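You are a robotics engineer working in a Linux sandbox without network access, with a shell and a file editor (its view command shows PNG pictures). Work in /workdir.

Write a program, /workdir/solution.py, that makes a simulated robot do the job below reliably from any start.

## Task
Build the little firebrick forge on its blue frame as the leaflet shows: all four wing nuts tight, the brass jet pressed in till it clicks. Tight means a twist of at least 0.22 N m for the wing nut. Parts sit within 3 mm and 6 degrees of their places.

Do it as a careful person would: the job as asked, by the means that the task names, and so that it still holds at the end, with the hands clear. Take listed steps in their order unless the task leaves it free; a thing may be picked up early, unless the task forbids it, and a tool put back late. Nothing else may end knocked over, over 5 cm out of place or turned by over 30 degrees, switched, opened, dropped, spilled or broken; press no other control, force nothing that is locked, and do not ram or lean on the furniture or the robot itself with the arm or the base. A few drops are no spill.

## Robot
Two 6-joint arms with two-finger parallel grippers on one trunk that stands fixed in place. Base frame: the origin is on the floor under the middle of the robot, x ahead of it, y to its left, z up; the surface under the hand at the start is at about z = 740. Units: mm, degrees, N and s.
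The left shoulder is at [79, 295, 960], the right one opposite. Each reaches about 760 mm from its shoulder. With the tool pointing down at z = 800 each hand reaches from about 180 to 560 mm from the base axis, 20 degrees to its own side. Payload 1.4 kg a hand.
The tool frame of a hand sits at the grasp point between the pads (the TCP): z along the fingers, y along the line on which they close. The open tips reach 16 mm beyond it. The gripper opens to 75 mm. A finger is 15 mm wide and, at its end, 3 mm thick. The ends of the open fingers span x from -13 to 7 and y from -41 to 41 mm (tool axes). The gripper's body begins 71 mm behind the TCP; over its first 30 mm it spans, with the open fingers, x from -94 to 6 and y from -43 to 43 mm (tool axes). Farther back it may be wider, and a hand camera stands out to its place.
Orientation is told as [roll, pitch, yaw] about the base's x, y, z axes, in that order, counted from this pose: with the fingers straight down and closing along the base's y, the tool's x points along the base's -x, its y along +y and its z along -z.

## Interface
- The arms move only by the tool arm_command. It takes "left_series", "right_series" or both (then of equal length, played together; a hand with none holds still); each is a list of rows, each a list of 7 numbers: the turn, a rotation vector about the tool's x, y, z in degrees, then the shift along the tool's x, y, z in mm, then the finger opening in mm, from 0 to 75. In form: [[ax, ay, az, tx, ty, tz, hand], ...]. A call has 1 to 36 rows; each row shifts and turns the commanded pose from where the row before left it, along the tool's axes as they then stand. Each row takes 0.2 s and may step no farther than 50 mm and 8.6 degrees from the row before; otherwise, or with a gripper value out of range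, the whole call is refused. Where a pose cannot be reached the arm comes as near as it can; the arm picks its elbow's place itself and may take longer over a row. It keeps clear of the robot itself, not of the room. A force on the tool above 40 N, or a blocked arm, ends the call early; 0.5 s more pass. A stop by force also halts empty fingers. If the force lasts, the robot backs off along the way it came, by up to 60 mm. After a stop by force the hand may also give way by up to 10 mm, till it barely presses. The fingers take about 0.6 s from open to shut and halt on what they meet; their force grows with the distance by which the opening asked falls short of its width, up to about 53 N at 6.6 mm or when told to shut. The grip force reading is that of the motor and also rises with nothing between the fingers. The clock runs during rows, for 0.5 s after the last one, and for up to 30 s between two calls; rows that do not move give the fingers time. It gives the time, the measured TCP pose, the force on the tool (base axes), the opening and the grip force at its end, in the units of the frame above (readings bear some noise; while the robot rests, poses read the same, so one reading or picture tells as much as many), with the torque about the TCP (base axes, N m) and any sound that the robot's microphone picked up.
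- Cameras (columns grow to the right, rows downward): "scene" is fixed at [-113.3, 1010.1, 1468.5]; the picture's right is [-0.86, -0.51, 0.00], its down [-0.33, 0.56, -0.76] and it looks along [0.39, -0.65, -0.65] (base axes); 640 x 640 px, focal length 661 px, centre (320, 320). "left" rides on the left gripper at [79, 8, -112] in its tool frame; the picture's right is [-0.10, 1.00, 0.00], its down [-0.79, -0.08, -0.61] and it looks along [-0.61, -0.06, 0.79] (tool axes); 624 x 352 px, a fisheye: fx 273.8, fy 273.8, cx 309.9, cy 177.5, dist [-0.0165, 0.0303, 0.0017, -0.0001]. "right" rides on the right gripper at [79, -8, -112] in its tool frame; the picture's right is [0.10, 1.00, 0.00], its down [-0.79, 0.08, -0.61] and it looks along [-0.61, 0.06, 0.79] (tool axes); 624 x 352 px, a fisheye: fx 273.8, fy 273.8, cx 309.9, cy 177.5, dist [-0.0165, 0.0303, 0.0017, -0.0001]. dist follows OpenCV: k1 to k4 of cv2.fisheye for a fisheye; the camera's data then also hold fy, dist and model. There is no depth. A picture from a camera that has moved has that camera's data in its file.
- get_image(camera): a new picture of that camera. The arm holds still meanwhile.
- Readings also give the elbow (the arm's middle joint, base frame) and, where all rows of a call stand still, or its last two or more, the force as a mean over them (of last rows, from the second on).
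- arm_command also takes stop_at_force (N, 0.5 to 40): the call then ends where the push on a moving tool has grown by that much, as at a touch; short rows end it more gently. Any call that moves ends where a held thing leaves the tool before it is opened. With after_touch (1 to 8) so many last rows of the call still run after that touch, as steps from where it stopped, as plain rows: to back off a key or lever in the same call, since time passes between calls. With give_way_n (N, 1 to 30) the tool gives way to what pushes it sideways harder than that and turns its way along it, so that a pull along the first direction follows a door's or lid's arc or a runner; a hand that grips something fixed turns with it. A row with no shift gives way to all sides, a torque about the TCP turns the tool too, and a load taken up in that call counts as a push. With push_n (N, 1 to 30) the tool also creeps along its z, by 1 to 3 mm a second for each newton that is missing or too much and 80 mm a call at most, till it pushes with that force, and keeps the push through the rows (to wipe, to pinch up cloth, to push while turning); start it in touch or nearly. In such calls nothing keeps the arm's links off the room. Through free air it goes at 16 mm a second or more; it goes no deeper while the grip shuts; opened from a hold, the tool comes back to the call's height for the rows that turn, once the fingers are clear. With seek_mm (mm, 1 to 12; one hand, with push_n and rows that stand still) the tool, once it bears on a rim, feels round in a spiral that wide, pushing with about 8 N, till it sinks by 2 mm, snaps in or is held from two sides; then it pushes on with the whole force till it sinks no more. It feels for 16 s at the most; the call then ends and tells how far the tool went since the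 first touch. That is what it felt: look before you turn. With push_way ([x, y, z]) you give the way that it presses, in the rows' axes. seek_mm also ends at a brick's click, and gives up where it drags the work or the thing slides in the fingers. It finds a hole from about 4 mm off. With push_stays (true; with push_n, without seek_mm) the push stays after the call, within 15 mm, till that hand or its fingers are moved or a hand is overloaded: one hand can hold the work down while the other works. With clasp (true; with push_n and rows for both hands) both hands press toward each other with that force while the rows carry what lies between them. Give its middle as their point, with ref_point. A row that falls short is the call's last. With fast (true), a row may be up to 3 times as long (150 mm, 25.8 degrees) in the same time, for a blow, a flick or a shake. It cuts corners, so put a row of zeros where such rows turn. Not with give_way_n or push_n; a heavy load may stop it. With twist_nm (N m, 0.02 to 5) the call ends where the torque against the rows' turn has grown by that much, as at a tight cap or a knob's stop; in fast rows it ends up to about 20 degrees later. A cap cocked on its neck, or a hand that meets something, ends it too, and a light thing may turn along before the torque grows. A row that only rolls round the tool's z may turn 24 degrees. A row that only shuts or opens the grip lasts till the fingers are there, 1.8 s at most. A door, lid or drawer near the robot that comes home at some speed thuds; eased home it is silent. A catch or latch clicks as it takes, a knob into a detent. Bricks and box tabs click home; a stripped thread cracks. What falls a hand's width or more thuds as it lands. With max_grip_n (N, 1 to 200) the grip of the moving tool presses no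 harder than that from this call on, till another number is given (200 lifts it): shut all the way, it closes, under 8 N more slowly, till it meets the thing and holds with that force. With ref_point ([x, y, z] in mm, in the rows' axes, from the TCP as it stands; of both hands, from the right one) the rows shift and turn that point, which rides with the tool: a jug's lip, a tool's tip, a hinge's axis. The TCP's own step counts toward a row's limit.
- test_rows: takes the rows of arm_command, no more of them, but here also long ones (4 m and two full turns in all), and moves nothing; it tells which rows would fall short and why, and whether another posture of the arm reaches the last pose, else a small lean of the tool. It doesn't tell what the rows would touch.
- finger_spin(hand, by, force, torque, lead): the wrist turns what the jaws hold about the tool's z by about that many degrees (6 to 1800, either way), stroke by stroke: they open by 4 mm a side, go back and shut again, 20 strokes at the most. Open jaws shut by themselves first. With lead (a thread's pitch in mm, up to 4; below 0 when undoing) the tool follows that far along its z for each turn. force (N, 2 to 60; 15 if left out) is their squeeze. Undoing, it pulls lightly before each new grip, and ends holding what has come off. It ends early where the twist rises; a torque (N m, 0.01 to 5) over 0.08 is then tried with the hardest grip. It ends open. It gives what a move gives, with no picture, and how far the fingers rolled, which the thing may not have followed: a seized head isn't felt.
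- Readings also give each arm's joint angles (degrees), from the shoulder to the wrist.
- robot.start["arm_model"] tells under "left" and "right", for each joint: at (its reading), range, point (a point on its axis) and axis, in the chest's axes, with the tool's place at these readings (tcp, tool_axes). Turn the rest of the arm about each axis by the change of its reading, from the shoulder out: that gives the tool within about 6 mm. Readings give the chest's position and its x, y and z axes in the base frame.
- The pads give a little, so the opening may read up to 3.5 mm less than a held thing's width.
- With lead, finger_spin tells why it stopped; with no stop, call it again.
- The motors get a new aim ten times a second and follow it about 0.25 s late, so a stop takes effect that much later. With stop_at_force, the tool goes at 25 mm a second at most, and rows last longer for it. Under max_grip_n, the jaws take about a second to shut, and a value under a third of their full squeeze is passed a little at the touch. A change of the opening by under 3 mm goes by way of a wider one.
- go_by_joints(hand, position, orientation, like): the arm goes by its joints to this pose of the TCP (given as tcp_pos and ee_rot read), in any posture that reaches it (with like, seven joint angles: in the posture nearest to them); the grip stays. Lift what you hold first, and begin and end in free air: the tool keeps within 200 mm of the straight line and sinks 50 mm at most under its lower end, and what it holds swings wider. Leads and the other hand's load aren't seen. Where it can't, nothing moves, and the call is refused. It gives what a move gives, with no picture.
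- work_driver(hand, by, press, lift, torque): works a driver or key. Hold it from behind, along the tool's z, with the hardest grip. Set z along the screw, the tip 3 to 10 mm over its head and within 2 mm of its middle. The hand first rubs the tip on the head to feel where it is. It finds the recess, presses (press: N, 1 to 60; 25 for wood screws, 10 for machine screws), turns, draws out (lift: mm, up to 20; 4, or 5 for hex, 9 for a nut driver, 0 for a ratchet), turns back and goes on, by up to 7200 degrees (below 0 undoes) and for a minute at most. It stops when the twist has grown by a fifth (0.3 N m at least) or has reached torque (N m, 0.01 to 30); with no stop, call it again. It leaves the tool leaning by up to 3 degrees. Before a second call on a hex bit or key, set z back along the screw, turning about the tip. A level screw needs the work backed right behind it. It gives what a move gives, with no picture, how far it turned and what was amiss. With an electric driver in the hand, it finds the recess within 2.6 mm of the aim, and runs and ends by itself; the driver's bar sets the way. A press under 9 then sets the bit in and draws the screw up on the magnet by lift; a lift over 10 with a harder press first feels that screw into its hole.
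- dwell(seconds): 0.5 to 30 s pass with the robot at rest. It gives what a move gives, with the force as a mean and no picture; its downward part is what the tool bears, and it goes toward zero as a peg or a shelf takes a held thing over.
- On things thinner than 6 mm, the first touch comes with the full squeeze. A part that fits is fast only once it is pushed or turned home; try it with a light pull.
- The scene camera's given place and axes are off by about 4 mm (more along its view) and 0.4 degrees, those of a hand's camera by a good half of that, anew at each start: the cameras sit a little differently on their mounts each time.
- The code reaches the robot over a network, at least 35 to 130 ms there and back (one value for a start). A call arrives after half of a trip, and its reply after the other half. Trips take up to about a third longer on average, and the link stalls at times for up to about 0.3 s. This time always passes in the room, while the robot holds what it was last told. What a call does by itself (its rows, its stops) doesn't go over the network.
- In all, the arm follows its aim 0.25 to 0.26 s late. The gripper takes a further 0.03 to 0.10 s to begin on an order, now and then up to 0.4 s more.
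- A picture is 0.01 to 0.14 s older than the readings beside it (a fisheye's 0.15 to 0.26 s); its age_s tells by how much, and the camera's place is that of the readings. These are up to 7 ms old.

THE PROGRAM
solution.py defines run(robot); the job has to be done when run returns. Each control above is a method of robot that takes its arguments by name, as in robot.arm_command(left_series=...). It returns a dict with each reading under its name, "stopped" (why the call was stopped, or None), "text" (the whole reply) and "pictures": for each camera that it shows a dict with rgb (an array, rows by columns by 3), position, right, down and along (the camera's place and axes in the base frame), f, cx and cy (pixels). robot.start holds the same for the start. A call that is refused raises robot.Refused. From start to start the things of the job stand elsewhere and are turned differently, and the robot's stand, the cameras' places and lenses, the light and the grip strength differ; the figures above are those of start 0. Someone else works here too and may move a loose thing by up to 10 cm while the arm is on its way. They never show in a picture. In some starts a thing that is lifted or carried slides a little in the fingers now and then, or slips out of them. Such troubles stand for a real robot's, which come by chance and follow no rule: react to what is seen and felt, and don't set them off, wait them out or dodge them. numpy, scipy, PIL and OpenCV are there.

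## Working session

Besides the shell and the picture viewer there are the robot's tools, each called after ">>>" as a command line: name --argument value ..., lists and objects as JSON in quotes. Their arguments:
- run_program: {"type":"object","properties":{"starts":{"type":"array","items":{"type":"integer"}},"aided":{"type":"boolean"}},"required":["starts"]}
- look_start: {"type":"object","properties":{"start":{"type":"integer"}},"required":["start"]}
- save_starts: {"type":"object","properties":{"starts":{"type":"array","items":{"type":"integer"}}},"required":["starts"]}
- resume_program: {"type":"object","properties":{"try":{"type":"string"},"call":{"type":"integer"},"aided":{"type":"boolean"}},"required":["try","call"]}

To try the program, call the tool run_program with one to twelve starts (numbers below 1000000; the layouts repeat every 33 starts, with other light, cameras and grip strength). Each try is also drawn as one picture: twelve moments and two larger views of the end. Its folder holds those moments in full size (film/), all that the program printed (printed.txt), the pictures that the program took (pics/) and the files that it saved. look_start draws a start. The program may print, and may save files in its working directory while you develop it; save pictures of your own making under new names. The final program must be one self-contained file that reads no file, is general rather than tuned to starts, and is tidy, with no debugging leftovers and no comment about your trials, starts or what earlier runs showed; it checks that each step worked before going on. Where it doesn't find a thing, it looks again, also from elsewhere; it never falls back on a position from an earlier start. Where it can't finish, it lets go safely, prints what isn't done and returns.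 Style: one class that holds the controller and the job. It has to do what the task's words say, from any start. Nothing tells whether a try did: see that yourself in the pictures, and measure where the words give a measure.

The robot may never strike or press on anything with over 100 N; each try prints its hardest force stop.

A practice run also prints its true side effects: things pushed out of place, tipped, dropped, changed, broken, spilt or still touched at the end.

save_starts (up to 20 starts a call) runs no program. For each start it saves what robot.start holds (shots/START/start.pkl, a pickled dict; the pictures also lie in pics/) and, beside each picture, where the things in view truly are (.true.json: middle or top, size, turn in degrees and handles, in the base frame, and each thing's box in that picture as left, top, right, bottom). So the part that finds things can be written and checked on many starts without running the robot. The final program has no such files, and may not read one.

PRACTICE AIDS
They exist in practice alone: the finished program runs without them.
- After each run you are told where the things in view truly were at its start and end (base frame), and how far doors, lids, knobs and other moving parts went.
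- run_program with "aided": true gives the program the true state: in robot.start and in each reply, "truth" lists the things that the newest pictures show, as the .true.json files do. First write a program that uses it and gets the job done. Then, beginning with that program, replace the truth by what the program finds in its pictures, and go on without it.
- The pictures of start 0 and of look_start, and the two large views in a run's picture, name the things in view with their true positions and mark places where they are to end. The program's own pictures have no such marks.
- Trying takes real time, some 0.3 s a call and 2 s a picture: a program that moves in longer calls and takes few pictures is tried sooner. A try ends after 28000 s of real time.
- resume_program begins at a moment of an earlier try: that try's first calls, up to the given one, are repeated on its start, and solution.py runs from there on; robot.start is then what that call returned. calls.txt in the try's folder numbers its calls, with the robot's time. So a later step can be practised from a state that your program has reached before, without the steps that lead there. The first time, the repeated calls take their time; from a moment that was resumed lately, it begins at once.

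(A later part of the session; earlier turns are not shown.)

View /workdir/tmp/m.png

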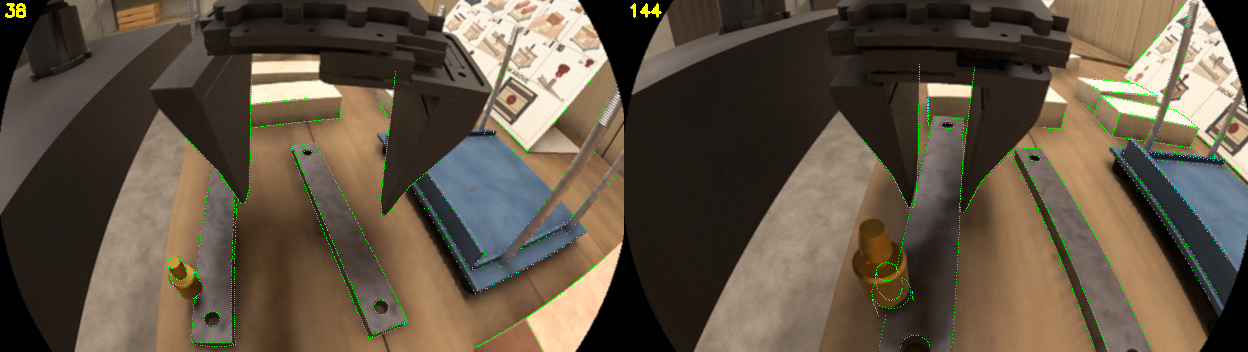

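```bash
cd /workdir; wc -l src/*; ls runs | tail -15
```

```text
   219 src/a_geom.py
   166 src/b_shapes.py
   216 src/c_parts.py
   205 src/d_pictures.py
   274 src/e_filter.py
   311 src/f_find.py
   313 src/g_move.py
   149 src/h_plan.py
   354 src/i_handle.py
   467 src/j_job.py
  2674 total
048_start135
048_start136
048_start137
049_start139
049_start141
049_start142
049_start148
049_start151
049_start158
049_start160
049_start162
049_start163
049_start165
049_start166
049_start170
```

```bash
cd /workdir; cat src/j_job*
```

```text
    # ------------------------------------------------------------ the job

    def cramped(self, site):
        """The parts that would be hard to get at once the forge stands at this site."""
        return [thing for thing in self.loose()
                if norm(self.where(thing)[:2, 3] - site[:2, 3]) < 270
                and not self.graspable(thing, but=self.things, more=[(FORGE, site)])]

    def prepare_site(self):
        """Clears a site that both hands reach, and takes the frame there."""
        self.empty_hands()
        sweep, in_the_way = self.choose_site()
        self.trace('SITE', sweep[-1][:2, 3], heading(sweep[-1]), [t.kind for t in in_the_way])
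        off, spin = self.misfit(self.frame, sweep[-1])
        if norm(off) > 15 or abs(spin[2]) > 12:
            waiting = sorted({*in_the_way, *self.cramped(sweep[-1])},
                             key=lambda thing: (-SHAPES[thing.kind].high[2], thing.slots[0]))
            room = [(FORGE, pose) for pose in sweep[::3]]
            for alone in (True, False):
                waiting = [thing for thing in waiting if not self.park(thing, room, alone=alone)]
            if not set(waiting) & set(in_the_way):
                self.move_frame(sweep[-1])
        for thing in self.cramped(self.where(self.frame)):
            self.park(thing)
        self.places = places(1 if self.where(self.frame)[0, 1] > 0 else -1)

    def move_frame(self, site):
        """Carries the frame to the site by two opposite studs."""
        tools, rise = self.stud_holds(site), shift(z=HOLDS['stud'].rise)
        self.checkpoint('frame')
        for arm, go in zip(self.arms, (self.reach, lambda arm, goal: self.travel({arm: goal}))):
            arm.grip = arm.opening = 36
            go(arm, rise @ self.where(self.frame) @ tools[arm])
            if not self.observe(arm, self.frame, NUDGE):
                self.frame.misses += 2
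                raise Setback('the frame is not where it was')
        self.carry(tools, self.where(self.frame), 0)
        for arm in self.arms:
            self.settle(arm, self.where(self.frame) @ tools[arm], 1.5, height=3, twist=3)
            arm.grip = 0
        self.play({arm: [arm.q + arm.lag] for arm in self.arms})
        self.trace('  grip', [arm.opening for arm in self.arms])
        start = self.where(self.frame)
        for goal, up, share in ((start, 14, .5), (site, 14, .5), (site, -2, .4), (site, 0, 0)):
            if min(arm.opening for arm in self.arms) < 4:
                break
            self.carry(tools, shift(z=up) @ goal, share)
        holder = max(self.arms, key=lambda arm: arm.opening)
        end = holder.tool @ inverse(tools[holder])
        self.put(self.frame, shift(*end[:2, 3], TABLE_Z) @ turn('z', heading(end)), 3 * SHOVE)
        for arm in self.arms:
            arm.grip, arm.burden = 36, 0.
        self.play({arm: [arm.q] * 3 for arm in self.arms})
        self.play({arm: self.straight_rows(arm, rise @ arm.tool) for arm in self.arms})
        if not all([self.observe(arm, self.frame, NUDGE) for arm in self.arms]):
            self.frame.misses += 2
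        self.trace('  frame off', *self.misfit(self.frame, site))
        if self.frame.misses > 1 or norm(self.misfit(self.frame, site)[0]) > 20:
            raise Setback('the frame did not get to its place')

    def carry(self, tools, pose, share):
        """Moves both hands to their holds on the frame at this pose, bearing a share of it."""
        count = max(len(line(arm.tool, pose @ tools[arm], 12.)) for arm in self.arms) + 3
        for arm in self.arms:
            arm.burden = share * SHAPES['frame'].weight
        self.play({arm: self.straight_rows(arm, pose @ tools[arm], 30., count) for arm in self.arms})
        self.trace('  carry', *[(arm.tool - pose @ tools[arm])[:3, 3] for arm in self.arms], [arm.opening for arm in self.arms])

    def support(self, kind):
        """The thing that a part of this kind is built onto."""
        return self.of_kind(RESTS_ON.get(kind, 'frame'))[0]

    def target(self, place, offset=(0, 0, 0)):
        """Where the part of a place is to be set down, shifted in the frame's axes."""
        beside = [self.stray(brick)[1] for brick in self.layer(place)[-1:] if place.gap]
        pose = self.where(self.frame) @ shift(*offset) @ shift(y=place.gap + sum(beside)) @ place.pose
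        if place.kind in RESTS_ON:
            below = self.support(place.kind)
            pose[:3, 3] = apply(self.where(below), SHAPES[below.kind].high * EZ) - place.depth * EZ
        return pose

    def stray(self, part):
        """How far a built part is off its place, in the frame's axes."""
        return (inverse(self.where(self.frame)) @ self.where(part) - self.built[part].pose)[:3, 3]

    def layer(self, place):
        return [part for part in self.built if self.built[part].pose[2, 3] == place.pose[2, 3]]

    def jog(self, kind):
        """Allows for the loose parts under a burner part having been jogged."""
        while kind in RESTS_ON:
            below, kind = self.support(kind), RESTS_ON[kind]
            below.doubt = NUDGE.copy() if kind == 'bored' else WOBBLE.copy()

    def peck(self, arm, place, aim, heights, force):
        """Lowers the held part at an aim in the frame's axes, and tells how far off it ends."""
        self.jog(place.kind)
        self.sink(arm, self.where(self.frame) @ aim, heights, force)
        off, spin = self.misfit(arm.held, self.target(place))
        self.trace('  peck', heights[-1], (inverse(place.pose) @ aim)[:2, 3], '->', off, spin, self.strain(arm), 'ray', unit((self.where(arm.held) - self.views[-1].camera)[:3, 3]) @ self.target(place)[:3, :3])
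        return off, spin

    def seat(self, arm, place):
        """Lowers the held part onto its place, aiming anew for as long as it lands beside it."""
        middle = inverse(self.where(self.frame)) @ self.target(place)
        trim, yaw, half, wild = np.zeros(2), 0., SHAPES[place.kind].high[0], 0
        for attempt in range(36):
            probe = bool(place.depth) * .3 * attempt ** .5 * turn('z', 137.5 * attempt)[:2, 0]
            aim = middle @ shift(*(trim + probe)) @ turn('z', yaw)
            off, spin = self.peck(arm, place, aim, [place.depth + 6, place.depth - 3], 1.5)
            trim = np.clip(trim - .6 * (off[:2] - probe), -6, 6)
            yaw = np.clip(yaw - .6 * spin[2], -2, 2)
            if 1.5 < off[2] < place.depth - 2 and norm(off[:2]) < 4.5:
                if place.kind == 'short':
                    aim = middle @ shift(*.3 * trim) @ turn('z', yaw)
                off, spin = self.peck(arm, place, aim, [-2], 3)
            ends = np.abs(off) + half * DEG * np.abs(spin[[0, 2, 1]]) * (0, .6, 1)
            if ends[2] < min(.6 * place.depth or 4.5, 4.5) and all(
                    ends[:2] < place.slack + attempt / 12):
                return
            wild += norm(off[:2]) > 12 or norm(spin[:2]) > 8
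            if wild > 3:
                break
        raise Setback(f'the {place.kind} does not go into its place')

    def centre(self, arm, place):
        """Uses the play of a burner part in its socket to bring it over the frame's middle."""
        trim = np.zeros(2)
        for gain in (.2, .6, .6, .6, .6):
            off = (inverse(self.where(self.frame)) @ self.where(arm.held))[:2, 3]
            if norm(off) < 1:
                return
            trim = np.clip(trim - gain * off, -3, 3)
            self.peck(arm, place, shift(*trim) @ place.pose, [4, -1], 1.5)

    def click_in(self, arm, place):
        """Presses the jet in till it snaps, gripping it higher in case the fingers are in the way."""
        jet = arm.held
        for force in (5, 7, 10, 13):
            if force > 5 and not self.clicked:
                self.relax(arm)
                self.attach(jet, self.support('jet'))
                self.grip(arm, 28)
                self.glide(arm, shift(z=3) @ arm.tool)
                self.grip(arm, 0)
                self.attach(jet, arm)
            if not self.clicked:
                self.peck(arm, place, inverse(self.where(self.frame)) @ self.target(place), [-1], force)
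        if not self.clicked:
            raise Setback('the jet does not click')

    def fit(self, place):
        """Fetches the part for a place and puts it there."""
        way = course(*place.entry @ self.where(self.frame)[:3, :3].T)
        arm = self.fetch(place.kind, self.target(place), way)
        part, self.clicked = arm.held, False
        self.jog(place.kind)
        self.bring(arm, self.target(place), way)
        self.checkpoint('held ' + place.kind)
        for corner in place.entry[::-1] if len(place.entry) > 1 else ():
            self.hover(arm, self.target(place, corner), 0, 2.5, 4)
        self.seat(arm, place)
        if place.kind in ('nozzle', 'pipe'):
            self.centre(arm, place)
        if place.kind == 'jet':
            self.click_in(arm, place)
        self.release(arm, self.support(place.kind))
        self.jog(place.kind)
        for brick in self.layer(place) if place.kind in BRICKS else ():
            brick.doubt += NUDGE
        self.observe(arm)
        off, spin = self.misfit(part, self.target(place))
        self.trace('PUT', place.kind, off, spin, part.fit and part.fit.met)
        if abs(off[2]) > 4.5 or norm(spin[:2]) > 8:
            raise Setback(f'the {place.kind} did not stay in its place')
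        self.level(part, self.target(place)[2, 3])
        if place.kind == 'bar':
            self.put(part, place.pose, spread(.5, .1, .1, .4), self.frame)
        self.built[part] = place

    def push(self, brick, axis):
        """Pushes a brick home along an axis of the frame with the back of a finger, if it can."""
        hold, wall = HOLDS['push'], brick.kind == 'long'
        half, top = SHAPES[brick.kind].high[[axis - wall, 2]]
        sign, length = -np.sign(self.stray(brick)[axis]), abs(self.stray(brick)[axis])
        inward = sign * self.where(self.frame)[:3, axis]
        row = sorted(self.layer(self.built[brick]), key=lambda other: sign * other.pose[1, 3])
        row = row[row.index(brick):] if axis and not wall else [brick]
        way = course(-(length + 7) * inward, -(length + 7) * inward + hold.rise * EZ)
        end = (shift(*(length - half - 5) * inward + top * EZ) @ self.where(self.frame)
               @ shift(*brick.pose[:3, 3]) @ turn('z', 90 - 90 * axis) @ hold.headings)
        wanted = np.abs(apply(hold.poses, FINGERTIP[None])[:, 0, 0]) < (14 if wall else 34)
        plans = []
        for arm in self.arms:
            merit, tools = self.options(arm, hold, end, way, 0, row, wanted)
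            merit += 2 * hold.merits - norm((arm.tool - end[0])[:3, 3]) / 100
            plans.append((merit.max(), arm, tools[merit.argmax()]))
        merit, arm, tool = max(plans, key=lambda plan: plan[0])
        self.trace('PUSH', brick.kind, axis, sign * length, arm.hand, merit, 'tilt %.0f' % (180 - lean(tool)), self.posture(arm, tool)[0])
        if merit == -np.inf:
            return False
        start, arm.grip, arm.opening = shift(*-(length + 7) * inward) @ tool, 0, 0
        self.reach(arm, way[-1] @ tool)
        self.observe(arm)
        self.glide(arm, start)
        self.settle(arm, start, 2, height=1.5, twist=1)
        self.shove(arm, row, half, axis, sign, shift(*5 * inward) @ start)
        self.glide(arm, shift(*-7 * inward) @ arm.tool, 6.)
        self.lift(arm, hold.rise)
        self.observe(arm, brick, NUDGE)
        self.trace('  row', *[self.stray(brick)[:2] for brick in row])
        return True

    def shove(self, arm, row, half, axis, sign, goal):
        """Edges the finger on, in steps that shrink as the row's first brick nears its place."""
        axes = self.where(self.frame)[:3, :3]
        inward, height, force = sign * axes[:, axis], goal[2, 3], 0.
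        here, there = self.posture(arm, np.array([goal, shift(*10 * inward) @ goal]))[0]
        lead = .9 * np.clip(there - here, -FRICTION, FRICTION)
        for _ in range(18):
            order = (self.order(arm, self.posture(arm, goal)[0]) + lead
                     + self.thrust(arm, goal[:3, 3], force * inward))
            self.play({arm: np.linspace(arm.q + arm.lag, order, 4)[1:]})
            front = sign * apply(inverse(self.where(self.frame)), arm.tool[:3, 3])[axis] + 4.3
            moving = 0
            for brick in row:
                driven = front + half - sign * brick.pose[axis, 3]
                brick.pose = shift(*sign * max(driven, 0) * np.eye(3)[axis]) @ brick.pose
                brick.doubt += NUDGE * (driven > -4)
                moving += driven > -2 and sign * self.stray(brick)[axis] < -3
                front = sign * brick.pose[axis, 3] + half - .5
            self.observe(arm)
            miss = -self.stray(row[0])
            self.trace('  pushed', (arm.tool - goal)[:3, 3] @ axes, '%.1f' % (arm.tool[2, 3] - height), *[self.stray(brick)[:2] for brick in row], wrap(heading(row[0].pose), 180))
            if sign * miss[axis] < .6 or norm((goal - arm.tool)[:3, 3]) > 20:
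                return
            step = np.r_[np.clip(.4 * miss[:2], -.8, .8), .5 * (height - arm.tool[2, 3])]
            step[axis] = sign * np.clip(.6 * sign * miss[axis] - 1.5 * (not force), .8 * bool(force), 4.5)
            goal, force = shift(*axes @ step) @ goal, max(moving, force, 1)

    def tidy(self, last):
        """Pushes the bricks of a layer home, and takes the last one up again if it is still off."""
        place = self.built[last]
        axes = {'flat': (1,) if place.depth else (0, 1), 'bored': (0, 1), 'long': (1,), 'short': ()}
        for limit in np.arange(1.4, 2.3, .15) + .4 * (last.kind == 'long'):
            faults = sorted(((abs(self.stray(brick)[axis]), brick, axis) for axis in axes[last.kind]
                             for brick in self.layer(place)), key=lambda fault: -fault[0])
            if not any(self.push(brick, axis) for size, brick, axis in faults if size > limit):
                break
        off = self.stray(last)[:2] * (1.4 if last.kind == 'long' else 1, 1)
        if norm(off) > min(2.3 + self.whim / 5, 2.8) and self.graspable(last):
            self.built.pop(last)
            raise Setback(f'the {last.kind} brick has to be set again')

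    def wing_stroke(self, nut):
        """The hand that turns a nut best, and its poses through a stroke, in the frame's axes."""
        hold, plans = HOLDS['wings'], []
        tools = (shift(*self.built[nut].pose[:2, 3], BAR_TOP) @ hold.headings)[:, None] @ hold.poses
        poses = self.where(self.frame) @ tools.reshape(-1, 4, 4)
        for arm in self.arms:
            low, high = (self.merits(arm, poses, way, hold.width, self.obstacles(arm, [nut], False),
                                     leeway=3).reshape(len(tools), -1)
                         for way in (course(4 * EZ), hold.way))
            for count in (25, 23, 21, 19, 17):
                spans = (np.arange(len(tools))[:, None] - np.arange(count)) % len(tools)
                merit = low[spans].min(1) + .1 * high[spans[:, count // 2]] + 3 * hold.merits + count
                first, tilt = np.unravel_index(merit.argmax(), merit.shape)
                plans.append((merit.max(), arm, tools[spans[first], tilt]))
        merit, arm, stroke = max(plans, key=lambda plan: plan[0])
        self.trace('TURN', arm.hand, merit, len(stroke), 'tilt %.0f' % (180 - lean(stroke[0])), *self.posture(arm, self.where(self.frame) @ stroke[[0, -1]])[0])
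        if merit == -np.inf:
            raise Setback('no room to turn the nut')
        return arm, stroke

    def swing(self, arm, stroke, last, force=0., **options):
        """Turns the hand on to a pose of a stroke, pressing down on the way. Tells where it got."""
        poses = self.where(self.frame) @ stroke
        first = (poses[:, :3, 1] @ arm.tool[:3, 1]).argmax()
        steps = np.r_[first, np.linspace(first, last, abs(last - first) + 1).round()].astype(int)
        path, tip = self.posture(arm, poses[steps])[0], apply(poses[0], FINGERTIP)
        orders = [self.order(arm, q) + joint_torques(arm.base, q, tip, -push * EZ) / STIFFNESS
                  for q, push in zip(path, np.minimum(np.abs(last - steps), force))]
        orders += .8 * np.clip(3 * np.gradient(path, axis=0), -FRICTION, FRICTION)
        if self.play({arm: eased(orders, 50, swing=24 if 'fast' in options else 8.2)}, **options):
            return last
        return min((poses[:, :3, 1] @ arm.tool[:3, 1]).argmax(), last - 1)

    def twist(self, arm):
        """The tightening torque about the upright, told by how far the last joint gives."""
        return self.strain(arm)[5] * STIFFNESS[5] / arm.tool[2, 2]

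    def turn_nut(self, arm, nut, stroke, most=999):
        """Turns a nut stroke by stroke till it is tight, or by at most so many steps of a stroke.

        The closing fingers turn a free nut their way; any other is gripped as its wings stand.
        """
        end, free, held = len(stroke) - 1, False, True
        for _ in range(26):
            high, twist = nut.pose[2, 3] > BAR_TOP + 5.5, 0.
            suits = np.abs(stroke[:, :3, 1] @ nut.pose[:3, 1])
            first = at = 0 if free else (suits >= min(suits.max(), .96 if held else .997)).argmax()
            self.swing(arm, stroke, first, fast=True)
            self.check_command(arm)
            self.grip(arm, 0, max_grip_n=20)
            if abs(arm.opening - 14) < 3:
                at = self.swing(arm, stroke, min(first + most, end), 3 * high,
                                twist_nm=.2 if most > 99 else 2, max_grip_n=20 if free else 200)
                twist = self.twist(arm)
                self.trace('  stroke', first, at, arm.opening, self.strain(arm), twist, apply(inverse(self.where(self.frame) @ stroke[at]) @ arm.tool, FINGERTIP) - FINGERTIP)
            while at < min(first + most, end) and abs(arm.opening - 14) < 3:
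                at = self.swing(arm, stroke, at + 1, max_grip_n=200)
                twist = self.twist(arm)
                self.trace('  tighten', at, arm.opening, self.strain(arm), twist, self.reply[arm.hand + '_torque'][2])
                if not TIGHT / 2 < twist < TIGHT:
                    break
            held = abs(arm.opening - 14) < 3
            free, most = held and at == end and twist < TIGHT / 2, most - held * (at - first)
            if not free:
                self.relax(arm)
            self.grip(arm, HOLDS['wings'].width, max_grip_n=200)
            if high or not free or most <= 0:
                self.sight_nut(arm, nut)
            if held and twist >= TIGHT or most <= 0:
                return
        raise Setback('the nut does not get tight')

    def screw_down(self, nut, final):
        """Runs a wing nut down its stud. Unless that is final, it is then eased off its seat."""
        hold, (arm, stroke) = HOLDS['wings'], self.wing_stroke(nut)
        middle = len(stroke) // 2
        self.checkpoint('screw')
        arm.grip = arm.opening = hold.width
        self.reach(arm, shift(z=hold.rise) @ self.where(self.frame) @ stroke[middle])
        self.observe(arm)
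        self.glide(arm, self.where(self.frame) @ stroke[middle])
        self.sight_nut(arm, nut)
        self.turn_nut(arm, nut, stroke)
        seated = nut.pose[2, 3] < BAR_TOP + 3
        if not (final and seated):
            self.turn_nut(arm, nut, stroke[::-1], 10 if seated else 30)
        self.swing(arm, stroke, middle)
        self.lift(arm, hold.rise)
        if not seated:
            raise Setback('the nut jams on its way down')
        self.built[nut].tight = final

    def sight_nut(self, arm, nut):
        """Sees how far down its stud a nut has got, and how its wings stand."""
        self.things.remove(nut)
        self.observe(arm)
        self.things.append(nut)
        poses = (shift(*self.built[nut].pose[:2, 3], BAR_TOP + np.array([[0], [3], [6]]))
                 @ turn('z', np.arange(0, 180, 22.5))).reshape(-1, 4, 4)
        self.put(nut, poses[0], PICTURE_NOISE, self.frame)
        fit = self.best_fit(self.views[-1], nut, poses, spread(.4, 1, .5, 10), .55, self.remember())
        self.trace('  nut', nut.pose[:3, 3], fit and fit.met)

    def build(self, place):
        if place not in self.built.values():
            self.fit(place)
        part = next(part for part in self.built if self.built[part] is place)
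        if place.kind in BRICKS and place not in self.places[:2]:
            self.tidy(part)
        if place.kind == 'nut':
            # A bar that is clamped at one end only tips up, so its nuts are tightened together.
            pair = [nut for nut in self.layer(place) if nut.pose[1, 3] * part.pose[1, 3] > 0]
            for nut in pair[::-1]:
                if not self.built[nut].tight:
                    self.screw_down(nut, len(pair) == 2)
        place.done = True
        self.trace('DONE', place.kind, self.stray(part))

    def lose(self, thing):
        """Gives up what is known of a thing's place, so that it will be searched for."""
        self.hints.setdefault(thing.kind, []).append(apply(self.where(thing), SHAPES[thing.kind].centre))
        self.things.remove(thing)

    def find_lost(self):
        """Looks after the things that were missed in the pictures, and searches for those gone."""
        for thing in list(self.things):
            if thing.misses > 1 and thing not in self.built and thing.kind != 'leaflet':
                self.trace('LOST', thing.kind, thing.misses, self.where(thing)[:3, 3])
                if thing.misses < 9 and self.look_over(thing) or thing is self.frame and self.built:
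                    thing.misses = 0
                else:
                    self.lose(thing)
        for kind in SHAPES:
            if kind != 'rest':
                self.search(kind)
        self.frame = self.of_kind('frame')[0]

    def back_off(self):
        """Takes both hands into free air after a setback."""
        for arm in self.arms:
            arm.burden, arm.aim = 0., forward(arm.base, arm.q)
            self.anchor(arm)
            if not arm.held:
                self.grip(arm, arm.opening + 10 * (arm.grip < arm.opening - 3), max_grip_n=200)
            load = arm.held and (SHAPES[arm.held.kind], arm.held.pose)
            if self.clearance(arm, arm.tool[None], arm.opening, self.obstacles(arm), load)[0] < 12:
                self.lift(arm, 35)
            try:
                self.check_grip(arm)
            except Setback:
                pass
            self.observe(arm, arm.held, SLIP)

    def next_step(self):
        """The name of the first step that is still to do, and the step; or None."""
        if not self.surveyed:
            return 'finding the parts', self.survey
        if not self.places:
            return 'setting the frame up', self.prepare_site
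        for number, place in enumerate(self.places, 1):
            if not place.done:
                return f'part {number}, {place.kind}', lambda: self.build(place)
        if not self.reviewed:
            return 'the last check', self.review
        return None

    def review(self):
        """Looks the forge over, and pushes the loose brick under the burner home if need be."""
        bored = self.support('nozzle')
        for side in (1, -1):
            self.jog('jet')
            self.look_at(apply(self.where(bored), np.array([50. * side, 0, 34])), 20)
        for limit in (1.4, 1.8, 2.2):
            if abs(self.stray(bored)[0]) > limit:
                self.push(bored, 0)
        self.reviewed = True

    def work(self):
        """Does one step after another, each up to eight times."""
        setbacks = {}
        while self.next_step():
            name, step = self.next_step()
            self.checkpoint(name)
            self.whim = setbacks.get(name, 0)
            try:
                if self.whim and self.whim % 2 == 0:
                    self.empty_hands()
                if self.surveyed:
                    self.find_lost()
                step()
            except (Setback, self.robot.Refused) as trouble:
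                print(f'{name}: {trouble}')
                self.trace('SETBACK', name, trouble)
                setbacks[name] = self.whim + 1
                self.back_off()
                if setbacks[name] == 8:
                    return

    def finish(self):
        """Puts down what is held, takes the hands clear and tells what is not done."""
        for action, arm in itertools.product((self.put_aside, self.let_down, self.go_home), self.arms):
            try:
                if arm.held or action == self.go_home:
                    action(arm)
            except (Setback, self.robot.Refused) as trouble:
                print(f'clearing the {arm.hand} hand: {trouble}')
        for part in self.built:
            self.trace('END', part.kind, self.stray(part), lean(self.where(part)), part.misses)
            if norm(self.stray(part)[:2]) > 3:
                print(f'Not done: a {part.kind} sits {norm(self.stray(part)[:2]):.1f} mm off its place.')
        print(f'Not done: {self.next_step()[0]}, and all after it.' if self.next_step()
              else 'All parts are in.')
```

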